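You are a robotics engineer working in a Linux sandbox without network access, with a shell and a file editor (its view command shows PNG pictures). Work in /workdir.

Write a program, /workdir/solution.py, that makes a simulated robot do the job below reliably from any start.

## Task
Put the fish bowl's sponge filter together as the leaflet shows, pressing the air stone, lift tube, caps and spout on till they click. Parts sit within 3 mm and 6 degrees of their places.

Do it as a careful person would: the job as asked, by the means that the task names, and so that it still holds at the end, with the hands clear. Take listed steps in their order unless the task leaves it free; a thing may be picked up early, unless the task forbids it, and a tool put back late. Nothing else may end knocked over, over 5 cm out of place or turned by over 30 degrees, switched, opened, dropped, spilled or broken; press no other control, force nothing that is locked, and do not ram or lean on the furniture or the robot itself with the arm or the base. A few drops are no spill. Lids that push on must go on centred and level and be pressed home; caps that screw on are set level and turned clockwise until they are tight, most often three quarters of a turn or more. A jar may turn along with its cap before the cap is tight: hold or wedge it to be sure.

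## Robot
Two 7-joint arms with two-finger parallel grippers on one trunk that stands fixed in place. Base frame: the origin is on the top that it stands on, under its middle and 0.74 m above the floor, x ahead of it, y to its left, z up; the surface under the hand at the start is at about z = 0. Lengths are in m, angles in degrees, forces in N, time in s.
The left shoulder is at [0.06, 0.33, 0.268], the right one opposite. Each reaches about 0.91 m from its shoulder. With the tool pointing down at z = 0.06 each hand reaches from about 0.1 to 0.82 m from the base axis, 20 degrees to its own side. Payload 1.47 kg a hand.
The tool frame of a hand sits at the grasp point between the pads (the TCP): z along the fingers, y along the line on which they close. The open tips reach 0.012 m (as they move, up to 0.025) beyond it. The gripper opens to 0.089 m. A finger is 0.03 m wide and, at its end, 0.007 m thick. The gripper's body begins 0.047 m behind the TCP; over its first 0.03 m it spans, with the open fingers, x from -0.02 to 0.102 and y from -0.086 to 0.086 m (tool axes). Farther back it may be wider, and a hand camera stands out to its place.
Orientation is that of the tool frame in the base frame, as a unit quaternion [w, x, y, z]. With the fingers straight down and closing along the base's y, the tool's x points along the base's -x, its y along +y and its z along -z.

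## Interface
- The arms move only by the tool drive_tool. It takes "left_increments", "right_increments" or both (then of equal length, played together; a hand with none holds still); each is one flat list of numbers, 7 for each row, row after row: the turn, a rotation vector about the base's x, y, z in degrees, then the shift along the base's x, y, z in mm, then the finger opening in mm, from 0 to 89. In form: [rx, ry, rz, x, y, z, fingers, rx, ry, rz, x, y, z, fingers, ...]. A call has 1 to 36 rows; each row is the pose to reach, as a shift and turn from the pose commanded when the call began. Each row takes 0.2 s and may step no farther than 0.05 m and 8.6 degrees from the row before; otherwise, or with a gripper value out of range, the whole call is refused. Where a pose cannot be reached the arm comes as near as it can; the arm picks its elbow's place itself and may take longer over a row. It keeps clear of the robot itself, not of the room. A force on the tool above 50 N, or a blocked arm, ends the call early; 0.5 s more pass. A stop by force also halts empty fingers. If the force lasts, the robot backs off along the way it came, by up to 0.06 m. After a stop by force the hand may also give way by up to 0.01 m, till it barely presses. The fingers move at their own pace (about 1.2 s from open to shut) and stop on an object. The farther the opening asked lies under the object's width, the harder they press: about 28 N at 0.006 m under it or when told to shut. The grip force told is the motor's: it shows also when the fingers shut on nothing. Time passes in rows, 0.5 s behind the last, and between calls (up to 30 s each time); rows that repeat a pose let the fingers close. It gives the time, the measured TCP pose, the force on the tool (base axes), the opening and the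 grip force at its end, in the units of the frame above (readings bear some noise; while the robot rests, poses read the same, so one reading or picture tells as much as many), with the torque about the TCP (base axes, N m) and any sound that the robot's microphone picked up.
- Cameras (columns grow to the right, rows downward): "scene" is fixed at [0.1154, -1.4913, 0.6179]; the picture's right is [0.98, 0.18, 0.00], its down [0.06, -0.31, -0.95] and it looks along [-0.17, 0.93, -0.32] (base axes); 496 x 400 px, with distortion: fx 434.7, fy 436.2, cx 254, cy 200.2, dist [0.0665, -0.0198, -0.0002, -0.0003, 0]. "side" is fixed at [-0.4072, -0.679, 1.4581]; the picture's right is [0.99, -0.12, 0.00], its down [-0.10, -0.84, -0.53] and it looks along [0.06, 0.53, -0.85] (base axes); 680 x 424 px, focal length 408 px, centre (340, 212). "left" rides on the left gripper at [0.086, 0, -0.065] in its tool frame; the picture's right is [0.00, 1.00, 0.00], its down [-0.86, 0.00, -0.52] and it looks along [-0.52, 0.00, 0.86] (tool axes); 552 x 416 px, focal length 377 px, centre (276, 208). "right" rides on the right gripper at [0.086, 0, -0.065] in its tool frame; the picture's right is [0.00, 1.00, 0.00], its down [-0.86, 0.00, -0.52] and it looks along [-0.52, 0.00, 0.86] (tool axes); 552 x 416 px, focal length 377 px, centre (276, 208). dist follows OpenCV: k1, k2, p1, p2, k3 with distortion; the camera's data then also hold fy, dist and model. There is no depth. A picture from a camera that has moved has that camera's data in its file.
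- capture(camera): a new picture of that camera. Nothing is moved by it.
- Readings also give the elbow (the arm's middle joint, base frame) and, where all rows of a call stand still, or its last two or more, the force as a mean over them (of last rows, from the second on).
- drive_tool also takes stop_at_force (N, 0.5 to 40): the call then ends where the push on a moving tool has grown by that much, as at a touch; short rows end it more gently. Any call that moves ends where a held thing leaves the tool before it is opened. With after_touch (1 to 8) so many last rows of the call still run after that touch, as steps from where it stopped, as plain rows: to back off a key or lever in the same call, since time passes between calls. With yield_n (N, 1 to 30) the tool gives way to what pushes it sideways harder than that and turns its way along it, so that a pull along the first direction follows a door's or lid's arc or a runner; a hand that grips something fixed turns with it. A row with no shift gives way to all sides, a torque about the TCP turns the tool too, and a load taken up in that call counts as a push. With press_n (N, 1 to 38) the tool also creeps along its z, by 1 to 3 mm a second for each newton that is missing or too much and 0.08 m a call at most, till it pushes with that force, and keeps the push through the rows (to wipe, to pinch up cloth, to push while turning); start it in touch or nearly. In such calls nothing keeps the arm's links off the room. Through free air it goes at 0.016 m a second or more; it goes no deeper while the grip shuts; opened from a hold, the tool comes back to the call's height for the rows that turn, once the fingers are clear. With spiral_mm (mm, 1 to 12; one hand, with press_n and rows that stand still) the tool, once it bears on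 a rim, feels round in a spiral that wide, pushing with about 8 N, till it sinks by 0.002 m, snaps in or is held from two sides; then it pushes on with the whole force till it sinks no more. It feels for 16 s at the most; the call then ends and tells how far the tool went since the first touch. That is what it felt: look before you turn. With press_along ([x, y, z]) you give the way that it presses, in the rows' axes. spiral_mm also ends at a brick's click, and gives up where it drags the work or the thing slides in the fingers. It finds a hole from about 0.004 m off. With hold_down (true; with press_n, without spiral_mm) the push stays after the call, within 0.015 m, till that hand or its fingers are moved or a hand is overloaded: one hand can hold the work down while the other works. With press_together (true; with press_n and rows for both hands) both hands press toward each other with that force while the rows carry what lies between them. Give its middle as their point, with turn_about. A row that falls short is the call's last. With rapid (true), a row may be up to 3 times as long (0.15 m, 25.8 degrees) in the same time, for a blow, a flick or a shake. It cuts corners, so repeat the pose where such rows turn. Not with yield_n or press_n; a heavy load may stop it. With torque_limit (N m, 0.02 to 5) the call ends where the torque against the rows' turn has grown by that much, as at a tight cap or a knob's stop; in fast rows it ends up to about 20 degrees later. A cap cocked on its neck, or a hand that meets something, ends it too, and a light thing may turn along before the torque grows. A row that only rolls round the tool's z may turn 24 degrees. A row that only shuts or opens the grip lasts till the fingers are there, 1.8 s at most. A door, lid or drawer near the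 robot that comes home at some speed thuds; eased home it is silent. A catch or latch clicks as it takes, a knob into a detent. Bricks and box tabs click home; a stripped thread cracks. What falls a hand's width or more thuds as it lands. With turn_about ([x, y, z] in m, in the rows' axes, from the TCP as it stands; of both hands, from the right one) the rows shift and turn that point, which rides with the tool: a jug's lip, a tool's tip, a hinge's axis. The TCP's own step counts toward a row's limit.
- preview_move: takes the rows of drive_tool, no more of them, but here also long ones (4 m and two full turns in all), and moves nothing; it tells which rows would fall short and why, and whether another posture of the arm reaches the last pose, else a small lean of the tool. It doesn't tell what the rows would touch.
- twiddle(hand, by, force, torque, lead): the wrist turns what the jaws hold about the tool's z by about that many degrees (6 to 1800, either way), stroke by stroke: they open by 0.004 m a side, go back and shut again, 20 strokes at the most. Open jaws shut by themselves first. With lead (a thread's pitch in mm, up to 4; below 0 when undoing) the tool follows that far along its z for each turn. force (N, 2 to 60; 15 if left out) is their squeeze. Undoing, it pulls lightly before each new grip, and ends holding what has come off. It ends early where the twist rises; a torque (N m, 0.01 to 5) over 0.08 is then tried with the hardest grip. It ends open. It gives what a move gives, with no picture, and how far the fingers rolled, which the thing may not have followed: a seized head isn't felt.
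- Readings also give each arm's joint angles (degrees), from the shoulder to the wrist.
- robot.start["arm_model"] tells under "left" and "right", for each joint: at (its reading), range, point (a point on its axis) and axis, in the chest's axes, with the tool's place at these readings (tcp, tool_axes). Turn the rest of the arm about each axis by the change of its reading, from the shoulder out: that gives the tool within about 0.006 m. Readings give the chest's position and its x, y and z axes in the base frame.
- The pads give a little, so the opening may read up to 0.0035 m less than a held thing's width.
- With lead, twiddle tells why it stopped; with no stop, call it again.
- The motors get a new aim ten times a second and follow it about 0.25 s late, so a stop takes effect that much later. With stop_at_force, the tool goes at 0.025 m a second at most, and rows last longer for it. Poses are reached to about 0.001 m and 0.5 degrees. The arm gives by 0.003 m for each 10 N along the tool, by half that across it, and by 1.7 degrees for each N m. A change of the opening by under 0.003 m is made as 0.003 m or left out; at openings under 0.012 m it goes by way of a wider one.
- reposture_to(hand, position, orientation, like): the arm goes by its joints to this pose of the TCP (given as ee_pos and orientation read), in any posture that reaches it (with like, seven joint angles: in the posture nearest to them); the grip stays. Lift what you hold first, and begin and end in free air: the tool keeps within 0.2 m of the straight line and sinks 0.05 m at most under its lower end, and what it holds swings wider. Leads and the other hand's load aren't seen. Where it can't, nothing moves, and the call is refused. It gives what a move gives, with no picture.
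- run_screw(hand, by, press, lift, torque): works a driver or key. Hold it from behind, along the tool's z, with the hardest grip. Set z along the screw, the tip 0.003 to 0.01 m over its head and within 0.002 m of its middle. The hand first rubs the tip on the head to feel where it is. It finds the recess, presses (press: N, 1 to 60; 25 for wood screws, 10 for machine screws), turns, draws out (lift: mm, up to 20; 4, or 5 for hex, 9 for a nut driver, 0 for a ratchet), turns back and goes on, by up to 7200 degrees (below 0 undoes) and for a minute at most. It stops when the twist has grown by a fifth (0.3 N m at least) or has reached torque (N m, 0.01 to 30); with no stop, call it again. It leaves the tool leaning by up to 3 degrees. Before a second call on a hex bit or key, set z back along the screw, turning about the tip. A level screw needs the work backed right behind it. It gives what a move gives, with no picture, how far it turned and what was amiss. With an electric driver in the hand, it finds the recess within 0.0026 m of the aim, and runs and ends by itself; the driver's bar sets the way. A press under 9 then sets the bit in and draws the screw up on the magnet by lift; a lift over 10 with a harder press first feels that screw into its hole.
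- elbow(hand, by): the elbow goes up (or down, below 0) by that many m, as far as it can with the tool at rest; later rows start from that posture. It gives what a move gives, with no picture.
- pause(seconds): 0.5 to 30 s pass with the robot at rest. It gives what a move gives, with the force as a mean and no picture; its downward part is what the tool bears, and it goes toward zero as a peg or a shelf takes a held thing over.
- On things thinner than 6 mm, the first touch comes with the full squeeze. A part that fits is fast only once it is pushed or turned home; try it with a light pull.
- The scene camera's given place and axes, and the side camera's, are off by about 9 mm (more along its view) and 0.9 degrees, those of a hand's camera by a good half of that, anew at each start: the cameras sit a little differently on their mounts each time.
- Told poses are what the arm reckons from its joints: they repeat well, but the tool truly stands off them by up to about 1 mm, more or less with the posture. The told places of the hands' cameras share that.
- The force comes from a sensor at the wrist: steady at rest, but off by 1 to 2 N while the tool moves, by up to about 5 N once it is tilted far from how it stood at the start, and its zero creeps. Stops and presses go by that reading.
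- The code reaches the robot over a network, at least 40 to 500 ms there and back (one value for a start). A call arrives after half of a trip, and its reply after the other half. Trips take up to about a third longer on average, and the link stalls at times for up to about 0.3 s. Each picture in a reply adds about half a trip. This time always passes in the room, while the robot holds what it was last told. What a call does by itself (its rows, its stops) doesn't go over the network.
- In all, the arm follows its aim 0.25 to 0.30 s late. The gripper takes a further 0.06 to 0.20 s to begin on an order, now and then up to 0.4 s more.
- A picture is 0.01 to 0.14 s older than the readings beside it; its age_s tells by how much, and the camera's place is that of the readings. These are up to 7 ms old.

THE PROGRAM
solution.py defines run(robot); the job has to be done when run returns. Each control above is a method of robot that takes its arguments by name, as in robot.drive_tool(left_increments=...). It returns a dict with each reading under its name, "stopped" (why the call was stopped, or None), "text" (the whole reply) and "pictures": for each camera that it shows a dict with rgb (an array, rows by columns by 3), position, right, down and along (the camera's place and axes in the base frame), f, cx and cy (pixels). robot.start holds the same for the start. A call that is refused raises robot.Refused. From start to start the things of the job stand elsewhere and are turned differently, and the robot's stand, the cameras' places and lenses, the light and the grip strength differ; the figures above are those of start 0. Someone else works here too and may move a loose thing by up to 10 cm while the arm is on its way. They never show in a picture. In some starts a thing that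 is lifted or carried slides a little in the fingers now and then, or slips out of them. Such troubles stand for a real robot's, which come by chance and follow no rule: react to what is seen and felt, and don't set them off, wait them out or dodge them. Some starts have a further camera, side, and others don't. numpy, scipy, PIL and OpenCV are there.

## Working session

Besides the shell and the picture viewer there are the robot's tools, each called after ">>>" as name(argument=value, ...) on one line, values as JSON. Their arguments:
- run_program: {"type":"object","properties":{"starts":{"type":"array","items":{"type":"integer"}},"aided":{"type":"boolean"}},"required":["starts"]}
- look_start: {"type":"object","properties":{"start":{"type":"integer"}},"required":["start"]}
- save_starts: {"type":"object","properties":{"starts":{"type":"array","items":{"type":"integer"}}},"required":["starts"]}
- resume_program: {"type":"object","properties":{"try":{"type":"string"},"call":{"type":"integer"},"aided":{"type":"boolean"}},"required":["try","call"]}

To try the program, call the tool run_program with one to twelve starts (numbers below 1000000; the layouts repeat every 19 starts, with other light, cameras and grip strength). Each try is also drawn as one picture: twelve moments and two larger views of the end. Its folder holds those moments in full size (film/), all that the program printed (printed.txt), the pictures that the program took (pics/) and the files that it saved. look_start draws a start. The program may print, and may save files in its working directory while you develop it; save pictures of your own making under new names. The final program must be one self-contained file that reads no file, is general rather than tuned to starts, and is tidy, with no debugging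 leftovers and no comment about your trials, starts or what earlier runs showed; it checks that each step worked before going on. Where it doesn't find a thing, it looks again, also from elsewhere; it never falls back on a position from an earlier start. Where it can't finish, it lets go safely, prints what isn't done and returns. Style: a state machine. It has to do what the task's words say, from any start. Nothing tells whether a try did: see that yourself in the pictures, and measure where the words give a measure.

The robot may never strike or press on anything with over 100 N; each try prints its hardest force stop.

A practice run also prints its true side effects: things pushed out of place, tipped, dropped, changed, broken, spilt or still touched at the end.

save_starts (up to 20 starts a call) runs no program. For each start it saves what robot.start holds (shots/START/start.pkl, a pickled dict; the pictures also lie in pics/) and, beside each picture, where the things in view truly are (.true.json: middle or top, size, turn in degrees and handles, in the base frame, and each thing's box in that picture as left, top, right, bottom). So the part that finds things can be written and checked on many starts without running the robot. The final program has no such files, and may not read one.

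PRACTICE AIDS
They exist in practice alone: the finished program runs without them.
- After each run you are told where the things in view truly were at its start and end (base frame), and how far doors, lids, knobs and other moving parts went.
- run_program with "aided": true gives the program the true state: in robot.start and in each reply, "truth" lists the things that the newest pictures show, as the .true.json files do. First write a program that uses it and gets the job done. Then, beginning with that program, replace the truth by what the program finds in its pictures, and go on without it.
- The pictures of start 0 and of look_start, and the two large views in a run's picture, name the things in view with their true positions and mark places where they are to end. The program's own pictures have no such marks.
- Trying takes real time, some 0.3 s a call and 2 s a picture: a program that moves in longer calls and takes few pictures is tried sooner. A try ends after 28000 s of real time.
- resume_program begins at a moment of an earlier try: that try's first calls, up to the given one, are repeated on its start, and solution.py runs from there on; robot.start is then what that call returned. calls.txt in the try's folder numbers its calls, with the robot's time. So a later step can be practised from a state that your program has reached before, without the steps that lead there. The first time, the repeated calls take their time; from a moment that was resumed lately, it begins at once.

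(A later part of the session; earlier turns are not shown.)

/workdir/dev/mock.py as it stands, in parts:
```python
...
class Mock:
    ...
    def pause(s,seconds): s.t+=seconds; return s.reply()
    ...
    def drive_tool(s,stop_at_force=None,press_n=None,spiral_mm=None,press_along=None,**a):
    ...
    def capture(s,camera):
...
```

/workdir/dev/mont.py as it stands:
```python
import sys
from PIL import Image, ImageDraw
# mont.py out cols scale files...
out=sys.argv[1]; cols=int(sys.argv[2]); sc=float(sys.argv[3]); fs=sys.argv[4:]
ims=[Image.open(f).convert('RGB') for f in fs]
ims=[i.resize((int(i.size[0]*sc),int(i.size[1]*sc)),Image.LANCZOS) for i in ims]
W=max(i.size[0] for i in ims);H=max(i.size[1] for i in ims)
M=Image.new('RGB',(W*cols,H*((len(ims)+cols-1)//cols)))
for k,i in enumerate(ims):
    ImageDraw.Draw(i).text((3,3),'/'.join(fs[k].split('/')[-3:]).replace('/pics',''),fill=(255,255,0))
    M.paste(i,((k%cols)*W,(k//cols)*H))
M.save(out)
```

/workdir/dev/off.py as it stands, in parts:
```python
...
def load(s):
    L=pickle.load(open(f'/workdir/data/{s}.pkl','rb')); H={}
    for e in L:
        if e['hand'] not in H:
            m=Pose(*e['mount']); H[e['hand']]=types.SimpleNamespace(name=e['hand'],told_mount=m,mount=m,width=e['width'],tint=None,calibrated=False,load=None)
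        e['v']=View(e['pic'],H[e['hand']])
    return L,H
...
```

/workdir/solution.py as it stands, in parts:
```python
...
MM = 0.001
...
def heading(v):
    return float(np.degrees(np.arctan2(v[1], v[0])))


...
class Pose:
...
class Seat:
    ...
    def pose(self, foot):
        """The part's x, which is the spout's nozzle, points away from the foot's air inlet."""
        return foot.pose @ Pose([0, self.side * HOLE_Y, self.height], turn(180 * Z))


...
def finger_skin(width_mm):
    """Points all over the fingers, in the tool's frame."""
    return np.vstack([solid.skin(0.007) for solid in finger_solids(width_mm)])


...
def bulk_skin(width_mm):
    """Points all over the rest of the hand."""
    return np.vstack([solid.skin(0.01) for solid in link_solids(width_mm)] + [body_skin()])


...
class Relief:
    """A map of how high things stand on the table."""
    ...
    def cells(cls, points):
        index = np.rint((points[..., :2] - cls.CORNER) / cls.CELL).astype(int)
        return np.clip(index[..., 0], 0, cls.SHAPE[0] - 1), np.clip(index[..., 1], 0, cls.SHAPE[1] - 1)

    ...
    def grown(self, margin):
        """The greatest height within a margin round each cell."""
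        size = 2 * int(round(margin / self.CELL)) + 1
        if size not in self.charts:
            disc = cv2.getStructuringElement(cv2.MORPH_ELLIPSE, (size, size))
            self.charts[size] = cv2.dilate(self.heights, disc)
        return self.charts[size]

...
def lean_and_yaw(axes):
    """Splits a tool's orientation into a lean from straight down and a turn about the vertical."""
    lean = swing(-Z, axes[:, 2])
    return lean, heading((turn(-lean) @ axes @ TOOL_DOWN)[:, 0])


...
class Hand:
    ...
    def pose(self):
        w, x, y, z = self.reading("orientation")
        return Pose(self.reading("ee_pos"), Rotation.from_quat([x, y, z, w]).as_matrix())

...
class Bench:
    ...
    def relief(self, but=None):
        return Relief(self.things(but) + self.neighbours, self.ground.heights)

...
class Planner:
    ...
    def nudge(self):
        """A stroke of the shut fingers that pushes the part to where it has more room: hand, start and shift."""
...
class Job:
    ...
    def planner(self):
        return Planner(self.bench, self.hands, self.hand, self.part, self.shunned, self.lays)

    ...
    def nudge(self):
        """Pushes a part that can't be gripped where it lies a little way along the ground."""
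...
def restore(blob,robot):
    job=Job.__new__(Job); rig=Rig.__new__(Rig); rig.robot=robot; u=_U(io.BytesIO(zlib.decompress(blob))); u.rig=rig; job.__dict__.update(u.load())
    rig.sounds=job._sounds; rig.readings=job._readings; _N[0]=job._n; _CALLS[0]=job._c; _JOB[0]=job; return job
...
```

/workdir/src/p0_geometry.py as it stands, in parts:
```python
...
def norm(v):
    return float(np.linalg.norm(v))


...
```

```bash
cd /workdir && python3 dev/mont.py /tmp/m.jpg 2 1.0 runs/026_start7/ov/036.jpg runs/026_start7/ov/037.jpg runs/026_start7/ov/039.jpg runs/026_start7/ov/041.jpg; cat shots/7/pics/*side*.true.json shots/7/pics/*scene*.true.json shots/7/pics/*right*.true.json 2>/dev/null | grep -o '"name": "filter leaflet"[^}]*' | head -2; grep -l "filter leaflet" shots/7/pics/*.json
```

```text
(no output)
```

View /tmp/m.jpg

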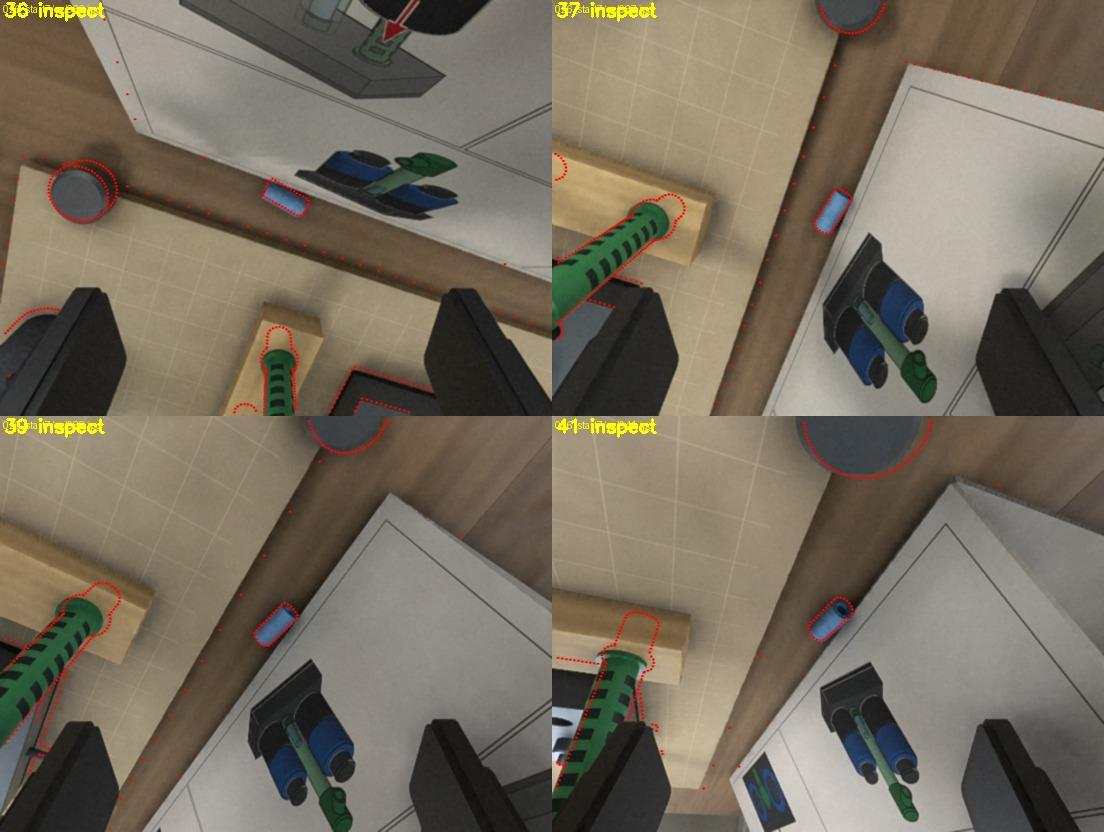

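```bash
cd /workdir && cat > dev/load.py <<'E'
import sys,os,glob,types,pickle
os.environ.setdefault('OMP_NUM_THREADS','1')
exec(open('/workdir/solution.py').read())
_LOG=open('/dev/null','w')
_st=pickle.load(open(sorted(glob.glob('/workdir/shots/*/start.pkl'))[0],'rb'))
def snap(run,call):
    f=sorted(glob.glob(f'/workdir/runs/{run}/states/{call:04d}_*.pk'))[-1]
    return restore(open(f,'rb').read(),types.SimpleNamespace(start=_st))
E
cat > /tmp/n2.py <<'E'
exec(open('/workdir/dev/load.py').read())
for call,stop in ((59,[484.0, 311.3, 31.0]),(165,[491.8, 273.2, 52.6]),(191,[490.6, 226.8, 50.7]),(232,[491.4, 226.0, 51.1])):
    job=snap('026_start7',call); pl=job.planner(); h,s,d=pl.nudge(); p=Pose(np.array(stop)*MM,s.R)
    l,y=lean_and_yaw(s.R); print(call,h.name,'lean',l.round(),'yaw %.0f'%y,(s.p/MM).round(1),'leaflet',(job.bench.leaflets[0].pose.p/MM).round(),round(heading(job.bench.leaflets[0].pose.R[:,0]),1))
    for name,sk in (('fing',finger_skin(0)),('bulk',bulk_skin(0))):
        pts=p@sk
        for m in (0.002,0.01):
            g=pts[:,2]-pl.relief.grown(m)[Relief.cells(pts)]; k=g.argmin(); print('   ',name,m,'gap %.0f'%(g[k]/MM),'tool',(sk[k]/MM).round(),'world',(pts[k]/MM).round())
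E
python3 /tmp/n2.py; sed -n '163,174p' runs/026_start7/calls.txt | cut -c1-250
```

```text
59 left lean [ 0. -0.  0.] yaw -90 [483.3 310.8  25.5] leaflet [501. 126.  -0.] -0.0
    fing 0.002 gap 8 tool [-14.  -8.  23.] world [476. 297.   8.]
    fing 0.01 gap -1 tool [-14.  -8.  23.] world [476. 297.   8.]
    bulk 0.002 gap 14 tool [-14.  55. -42.] world [539. 297.  73.]
    bulk 0.01 gap 3 tool [-14.  55. -42.] world [539. 297.  73.]
165 left lean [14. 14. -0.] yaw -0 [491.6 274.6  32.6] leaflet [501. 126.  -0.] -0.0
    fing 0.002 gap 21 tool [-14.  -8.  23.] world [499. 272.  25.]
    fing 0.01 gap 10 tool [-14.  -8.  23.] world [499. 272.  25.]
    bulk 0.002 gap 31 tool [-39. -44. -70.] world [545. 215.  98.]
    bulk 0.01 gap 20 tool [-39. -44. -70.] world [545. 215.  98.]
191 left lean [14. 14. -0.] yaw -0 [490.7 226.   32.8] leaflet [501. 126.  -0.] -0.0
    fing 0.002 gap 22 tool [-14.  -8.  23.] world [498. 225.  23.]
    fing 0.01 gap 11 tool [-14.  -8.  23.] world [498. 225.  23.]
    bulk 0.002 gap 29 tool [ 89.  17. -56.] world [419. 227. 129.]
    bulk 0.01 gap 18 tool [-39. -55. -70.] world [544. 158.  94.]
232 left lean [14. 14. -0.] yaw -0 [491.2 226.5  32.8] leaflet [501. 126.  -0.] -0.0
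    fing 0.002 gap 20 tool [-14.  -8.  23.] world [499. 224.  24.]
    fing 0.01 gap 9 tool [-14.  -8.  23.] world [499. 224.  24.]
    bulk 0.002 gap 30 tool [ 89.  17. -56.] world [420. 226. 129.]
    bulk 0.01 gap 19 tool [-39. -55. -70.] world [544. 157.  94.]
163 341.4 s drive_tool
164 344.3 s drive_tool
165 344.4 s capture
166 360.4 s preview_move
167 367.5 s drive_tool
168 367.6 s preview_move
169 372.5 s drive_tool
170 376.1 s drive_tool
171 377.2 s drive_tool
172 379.3 s drive_tool
173 380.8 s drive_tool
174 383.2 s drive_tool
```

```bash
cd /workdir && grep -ho '{[^{]*"filter leaflet"[^}]*}' shots/*/pics/*.true.json | head -2; python3 - <<'E'
import json,glob
for f in sorted(glob.glob('/workdir/shots/0/pics/*.true.json'))[:4]:
    d=json.load(open(f)); d=d if isinstance(d,list) else d['things']
    for t in d:
        if 'leaflet' in t['name']: print(f[-25:],t)
import cv2
a=cv2.imread('/workdir/shots/0/pics/000_scene.png'); cv2.imwrite('/tmp/m.png',cv2.resize(a[130:330,280:496],None,fx=4,fy=4,interpolation=cv2.INTER_CUBIC))
E
```

```text
{"name": "filter leaflet", "centre": [0.549, 0.078, 0.133], "size": [0.42, 0.193, 0.265], "yaw": -88.0, "tilt": 0, "foot_top_z": [0.0, 0.265], "box": [0, 107, 438, 416]}
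{"name": "filter leaflet", "centre": [0.549, 0.078, 0.133], "size": [0.42, 0.193, 0.265], "yaw": -88.0, "tilt": 0, "foot_top_z": [0.0, 0.265], "box": [415, 109, 552, 376]}
0/pics/000_left.true.json {'name': 'filter leaflet', 'centre': [0.549, 0.078, 0.133], 'size': [0.42, 0.193, 0.265], 'yaw': -88.0, 'tilt': 0, 'foot_top_z': [0.0, 0.265], 'box': [0, 107, 438, 416]}
/pics/000_right.true.json {'name': 'filter leaflet', 'centre': [0.549, 0.078, 0.133], 'size': [0.42, 0.193, 0.265], 'yaw': -88.0, 'tilt': 0, 'foot_top_z': [0.0, 0.265], 'box': [415, 109, 552, 376]}
/pics/000_scene.true.json {'name': 'filter leaflet', 'centre': [0.549, 0.078, 0.133], 'size': [0.42, 0.193, 0.265], 'yaw': -88.0, 'tilt': 0, 'foot_top_z': [0.0, 0.265], 'box': [410, 162, 502, 261]}
0/pics/000_side.true.json {'name': 'filter leaflet', 'centre': [0.549, 0.078, 0.133], 'size': [0.42, 0.193, 0.265], 'yaw': -88.0, 'tilt': 0, 'foot_top_z': [0.0, 0.265], 'box': [507, 145, 623, 270]}
```

View /tmp/m.png

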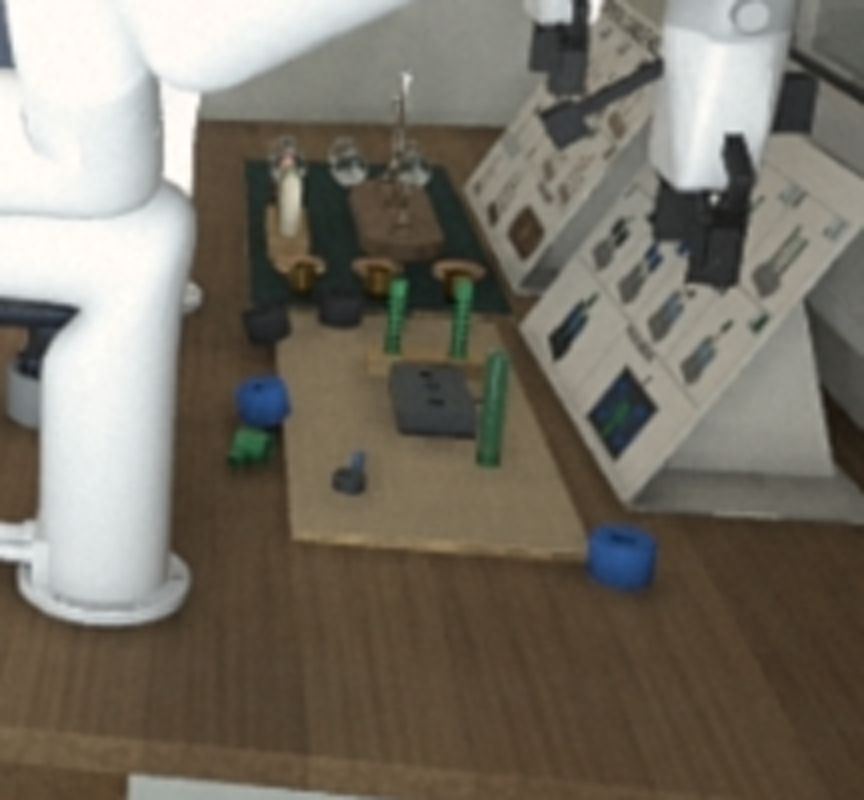

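```bash
cd /workdir && cat > solution.py <<'E'
import numpy as np
def run(robot):
    r=robot.pause(seconds=1.0); F0=np.array(r['left_force']); T0=np.array(r['left_torque']); print(r['left_ee_pos'],F0,T0,r['left_joint angles'])
    for k in range(20):
        r=robot.drive_tool(left_increments=[0,0,0,0,0,-2,0]*3)
        F=np.array(r['left_force'])-F0; T=np.array(r['left_torque'])-T0
        if k>6: print(np.round(np.array(r['left_ee_pos'])*1000,1),F.round(1),T.round(3),r['stopped'])
        if np.linalg.norm(F)>5: break
    robot.capture(camera='left'); robot.capture(camera='scene')
E
```

```text
(no output)
```

>>> resume_program(try="026_start7", call=171, aided=true)

```text
start 7: the program ran to its end; ended at 404 s after 23 calls; force stops 0; side effects: sf leaflet is still touched; picture: runs/027_start7/film.png
truly, at the start (base frame, m): strainer tube middle [0.415, 0.23, 0.055], turned -90.0 degrees; coarse filter sponge middle [0.227, 0.361, 0.02], turned 95.0 degrees; fine filter sponge middle [0.369, -0.131, 0.025], turned -118.0 degrees; strainer tube middle [0.355, 0.23, 0.055], turned -90.0 degrees; coarse filter sponge middle [0.369, 0.35, 0.025], turned 95.0 degrees; fine filter sponge middle [0.231, 0.191, 0.02], turned 26.0 degrees; air stone middle [0.485, 0.283, 0.005], turned -65.0 degrees; lift tube middle [0.415, 0.02, 0.058], turned -90.0 degrees; filter spout middle [0.219, -0.093, 0.011], turned -92.0 degrees; strainer cap middle [0.3, 0.107, 0.016], turned 86.0 degrees; strainer cap middle [0.468, 0.35, 0.016], turned -158.0 degrees; candle cup middle [0.44, 0.445, 0.026], turned -90.0 degrees; candle cup middle [0.36, 0.445, 0.026], turned -90.0 degrees; filter foot middle [0.386, 0.125, 0.028], turned -90.0 degrees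; drip dish middle [0.45, 0.52, 0.016], turned -90.0 degrees; drip dish middle [0.365, 0.52, 0.016], turned -90.0 degrees
truly, at the end (base frame, m): strainer tube middle [0.415, 0.23, 0.055], turned -90.0 degrees; coarse filter sponge middle [0.227, 0.361, 0.02], turned 95.0 degrees; fine filter sponge middle [0.369, -0.131, 0.025], turned -118.0 degrees; strainer tube middle [0.355, 0.23, 0.055], turned -90.0 degrees; coarse filter sponge middle [0.369, 0.35, 0.025], turned 95.0 degrees; fine filter sponge middle [0.231, 0.191, 0.02], turned 26.0 degrees; air stone middle [0.496, 0.256, 0.005], turned 170.0 degrees; lift tube middle [0.415, 0.02, 0.058], turned -90.0 degrees; filter spout middle [0.219, -0.093, 0.011], turned -92.0 degrees; strainer cap middle [0.3, 0.107, 0.016], turned 86.0 degrees; strainer cap middle [0.468, 0.35, 0.016], turned -158.0 degrees; candle cup middle [0.44, 0.445, 0.026], turned -90.0 degrees; filter leaflet middle [0.604, 0.124, 0.133], turned -92.0 degrees; filter foot middle [0.386, 0.125, 0.028], turned -90.0 degrees; beige work board middle [0.36, 0.125, 0.014], turned -90.0 degrees; candle cup middle [0.36, 0.445, 0.026], turned -90.0 degrees
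[0.4919, 0.2743, 0.0723] [-0.1  0.7 -0.3] [-0.08  0.01  0.02] [33.9, 20.2, -22.8, 119.1, -4.0, 58.8, -165.9]
[491.8 274.5  57.1] [ 0.1 -0.3  0. ] [0.04 0.   0.  ] None
[491.8 274.5  55. ] [-0.2 -0.1 -0.2] [ 0.01 -0.03  0.  ] None
[491.8 274.6  53.2] [-0.1 -0.1 -0.1] [0.01 0.   0.  ] None
[491.6 274.2  51.1] [-0.7 -0.3  0.8] [ 0.   -0.09 -0.02] None
[491.9 274.2  49.3] [-1.6  0.1  1.9] [-0.05 -0.26 -0.03] None
[491.7 274.1  47.6] [-1.7  0.1  2.4] [-0.06 -0.27 -0.03] None
[492.1 273.7  45.5] [-1.6 -0.1  3.3] [-0.1  -0.32 -0.05] None
[491.8 274.1  43.5] [-1.5  0.2  2.3] [-0.09 -0.26 -0.02] None
[491.9 274.1  41.6] [-1.7  0.5  2.5] [-0.11 -0.28 -0.01] None
[492.  273.9  39.7] [-1.8 -0.5  3.1] [-0.07 -0.35 -0.09] None
[492.3 273.7  37.4] [-2.   0.1  3.3] [-0.12 -0.36 -0.05] None
[492.5 273.9  36.5] [-1.5 -0.2  2.3] [-0.04 -0.26 -0.05] None
[492.5 273.7  34.2] [-2.1 -0.5  4. ] [-0.08 -0.39 -0.09] None
```

```bash
cd /workdir && ls runs/027_start7/pics runs/027_start7/film; python3 - <<'E'
import cv2,glob
f=glob.glob('/workdir/runs/027_start7/pics/*scene.png')[-1]; a=cv2.imread(f); print(a.shape)
b=cv2.imread('/workdir/runs/027_start7/film.png'); print(b.shape); cv2.imwrite('/tmp/m.png',b[b.shape[0]//2:])
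E
```

```text
runs/027_start7/film:
00_0s.png
01_22s.png
02_48s.png
03_74s.png
04_93s.png
05_125s.png
06_154s.png
07_191s.png
08_242s.png
09_317s.png
10_380s.png
11_404s.png

runs/027_start7/pics:
227_left.json
227_left.png
228_scene.json
228_scene.png
(400, 496, 3)
(1000, 1280, 3)
```

View /tmp/m.png

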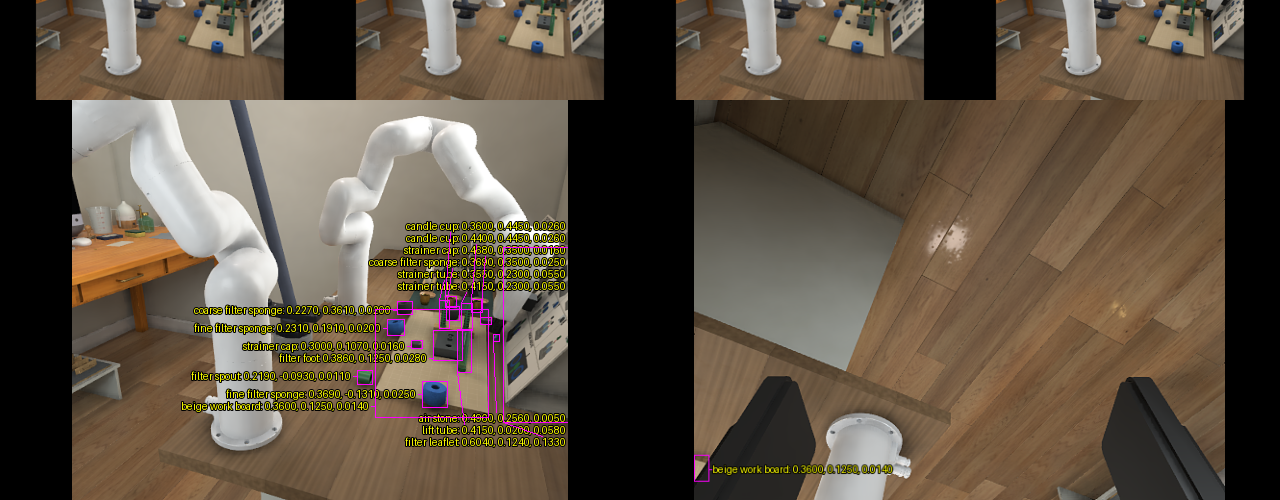

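```bash
cd /workdir && python3 - <<'E'
import cv2,glob,json,numpy as np
a=cv2.imread('/workdir/runs/027_start7/pics/228_scene.png'); b=cv2.resize(a[90:270,360:496],None,fx=5,fy=5,interpolation=cv2.INTER_CUBIC)
c=cv2.imread('/workdir/runs/027_start7/pics/227_left.png'); c=cv2.copyMakeBorder(c,0,b.shape[0]-c.shape[0],0,0,0)
cv2.imwrite('/tmp/m.jpg',np.hstack([(255*(b/255)**.7).astype(np.uint8),c])); print(json.load(open('/workdir/runs/027_start7/pics/227_left.json')))
E
```

```text
{'position': [0.422, 0.2554, 0.1146], 'right': [0.0265, 0.9704, 0.2402], 'down': [0.9499, -0.0993, 0.2964], 'along': [0.3115, 0.2204, -0.9243], 'f': 377.2, 'cx': 276.0, 'cy': 208.0, 'age_s': 0.118}
```

View /tmp/m.jpg

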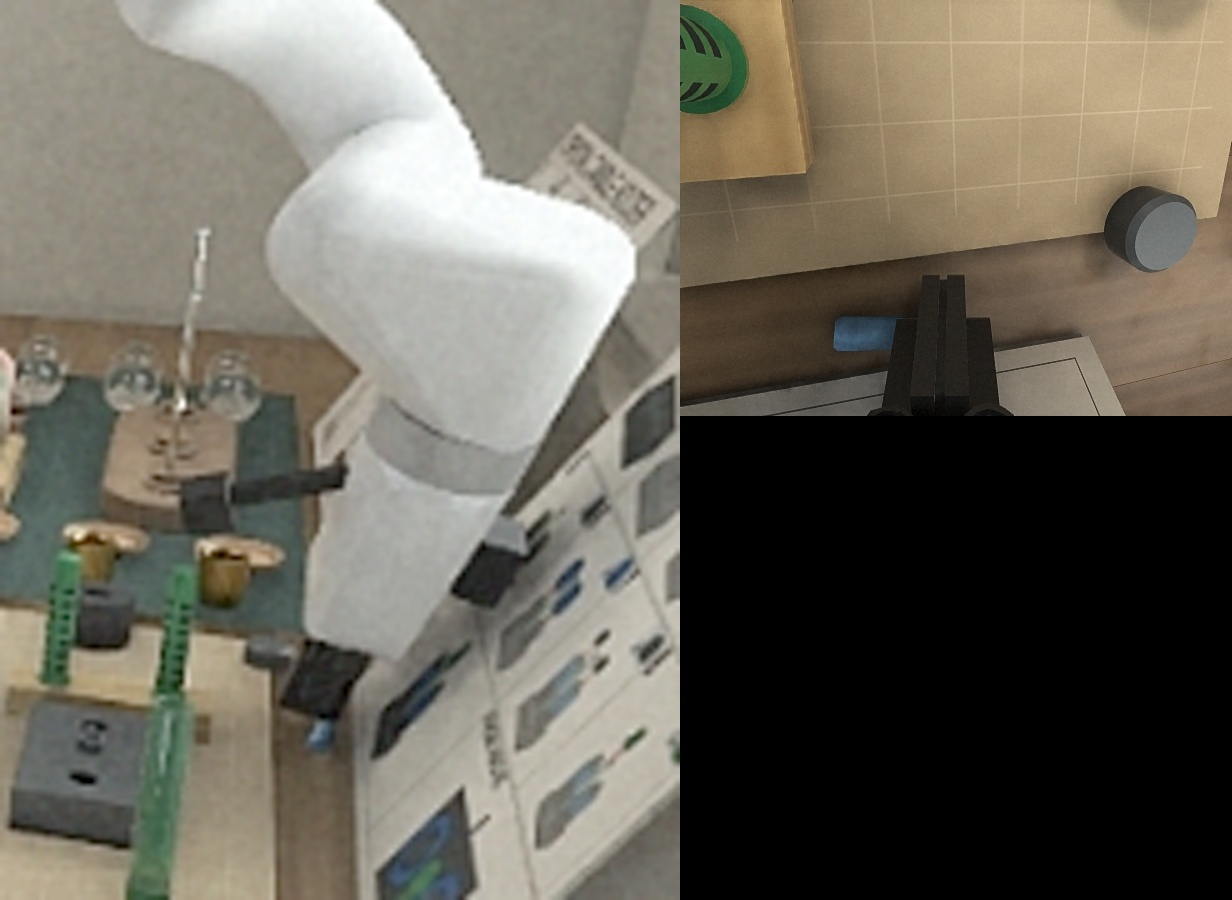

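>>> resume_program(try="026_start7", call=62, aided=true)

```text
start 7: the program ran to its end; ended at 149 s after 23 calls; force stops 0; side effects: sf leaflet is still touched; picture: runs/028_start7/film.png
truly, at the start (base frame, m): strainer tube middle [0.415, 0.23, 0.055], turned -90.0 degrees; coarse filter sponge middle [0.227, 0.361, 0.02], turned 95.0 degrees; fine filter sponge middle [0.369, -0.131, 0.025], turned -118.0 degrees; strainer tube middle [0.355, 0.23, 0.055], turned -90.0 degrees; coarse filter sponge middle [0.369, 0.35, 0.025], turned 95.0 degrees; fine filter sponge middle [0.231, 0.191, 0.02], turned 26.0 degrees; air stone middle [0.485, 0.283, 0.005], turned -65.0 degrees; lift tube middle [0.415, 0.02, 0.058], turned -90.0 degrees; filter spout middle [0.219, -0.093, 0.011], turned -92.0 degrees; strainer cap middle [0.3, 0.107, 0.016], turned 86.0 degrees; strainer cap middle [0.468, 0.35, 0.016], turned -158.0 degrees; candle cup middle [0.44, 0.445, 0.026], turned -90.0 degrees; candle cup middle [0.36, 0.445, 0.026], turned -90.0 degrees; filter foot middle [0.386, 0.125, 0.028], turned -90.0 degrees; drip dish middle [0.45, 0.52, 0.016], turned -90.0 degrees; drip dish middle [0.365, 0.52, 0.016], turned -90.0 degrees
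truly, at the end (base frame, m): strainer tube middle [0.415, 0.23, 0.055], turned -90.0 degrees; coarse filter sponge middle [0.227, 0.361, 0.02], turned 95.0 degrees; fine filter sponge middle [0.369, -0.131, 0.025], turned -118.0 degrees; strainer tube middle [0.355, 0.23, 0.055], turned -90.0 degrees; coarse filter sponge middle [0.369, 0.35, 0.025], turned 95.0 degrees; fine filter sponge middle [0.231, 0.191, 0.02], turned 26.0 degrees; air stone middle [0.485, 0.283, 0.005], turned -65.0 degrees; lift tube middle [0.415, 0.02, 0.058], turned -90.0 degrees; filter spout middle [0.219, -0.093, 0.011], turned -92.0 degrees; strainer cap middle [0.3, 0.107, 0.016], turned 86.0 degrees; strainer cap middle [0.468, 0.35, 0.016], turned -158.0 degrees; candle cup middle [0.44, 0.445, 0.026], turned -90.0 degrees; candle cup middle [0.36, 0.445, 0.026], turned -90.0 degrees; filter foot middle [0.386, 0.125, 0.028], turned -90.0 degrees; beige work board middle [0.36, 0.125, 0.014], turned -90.0 degrees; filter leaflet middle [0.597, 0.125, 0.133], turned -90.0 degrees
[0.4836, 0.3103, 0.0655] [-0.3  0.1 -0.4] [-0.01 -0.04  0.  ] [20.5, 8.0, -17.7, 138.1, 4.6, 34.3, 89.3]
[483.8 311.1  49.6] [0.2 0.4 0. ] [-0.07  0.02  0.01] None
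[483.8 311.3  47.7] [0.1 0.  0. ] [-0.01  0.02  0.  ] None
[483.5 311.2  45.5] [0.  0.4 0.1] [-0.07 -0.01 -0.01] None
[483.5 311.3  43.5] [0.3 0.4 0. ] [-0.07  0.05  0.  ] None
[483.4 311.3  41.6] [0.2 0.1 0.1] [-0.03  0.03  0.  ] None
[483.4 311.2  39.4] [ 0.1  0.2 -0.1] [-0.03  0.01  0.01] None
[483.4 311.1  37.3] [0.2 0.4 0. ] [-0.07  0.03  0.  ] None
[483.3 311.1  35.4] [0.  0.4 0.4] [-0.08  0.    0.01] None
[483.5 311.2  33.3] [-0.1  0.1 -0.1] [-0.04 -0.01  0.  ] None
[483.5 311.2  31.2] [0.3 0.2 0.1] [-0.06  0.04  0.  ] None
[483.4 311.2  29.3] [-0.5  0.3  0.4] [-0.04 -0.03  0.01] None
[483.4 310.3  27.3] [-0.6  0.2  0.4] [-0.04 -0.01  0.  ] None
[483.5 310.3  25.4] [-0.4  0.3  0.4] [-0.04 -0.01  0.  ] None
```

```bash
cd /workdir && ls && wc -l src/* && cat dev/build.sh && cat dev/ed.py
```

```text
data
dev
pics
runs
shots
showtruth.py
solution.py
src
start0
   399 src/p0_geometry.py
   367 src/p1_motion.py
   344 src/p2_vision.py
   202 src/p3_bench.py
   339 src/p4_plan.py
   665 src/p5_job.py
  2316 total
#!/bin/bash
# build.sh [setbacks [snapshot]] -> development build ; build.sh final -> clean build
cd /workdir
if [ "$1" = final ]; then cat src/p[0-9]_*.py > solution.py; else (cat src/p[0-9]_*.py dev/hooks.py; echo "SETBACKS=${1:-25}"; [ -n "$2" ] && echo "RESUME='$(base64 -w0 $2)'") > solution.py; fi
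python3 -c "import ast;ast.parse(open('solution.py').read())" && wc -l solution.py; python3 -m pyflakes solution.py 2>/dev/null | head
def sub(f,a,b,n=1):
    f='/workdir/'+f; s=open(f).read(); assert s.count(a)>=1,(f,a); assert n==0 or s.count(a)==1,('many',f,a); open(f,'w').write(s.replace(a,b))
def cut(f,a,b,new):
    """replace from the start of a up to the start of b"""
    f='/workdir/'+f; s=open(f).read(); i=s.index(a); j=s.index(b,i) if b else len(s); open(f,'w').write(s[:i]+new+s[j:])
G,M,V,B,P,J=['src/p%s.py'%n for n in('0_geometry','1_motion','2_vision','3_bench','4_plan','5_job')]
H='dev/hooks.py'
```

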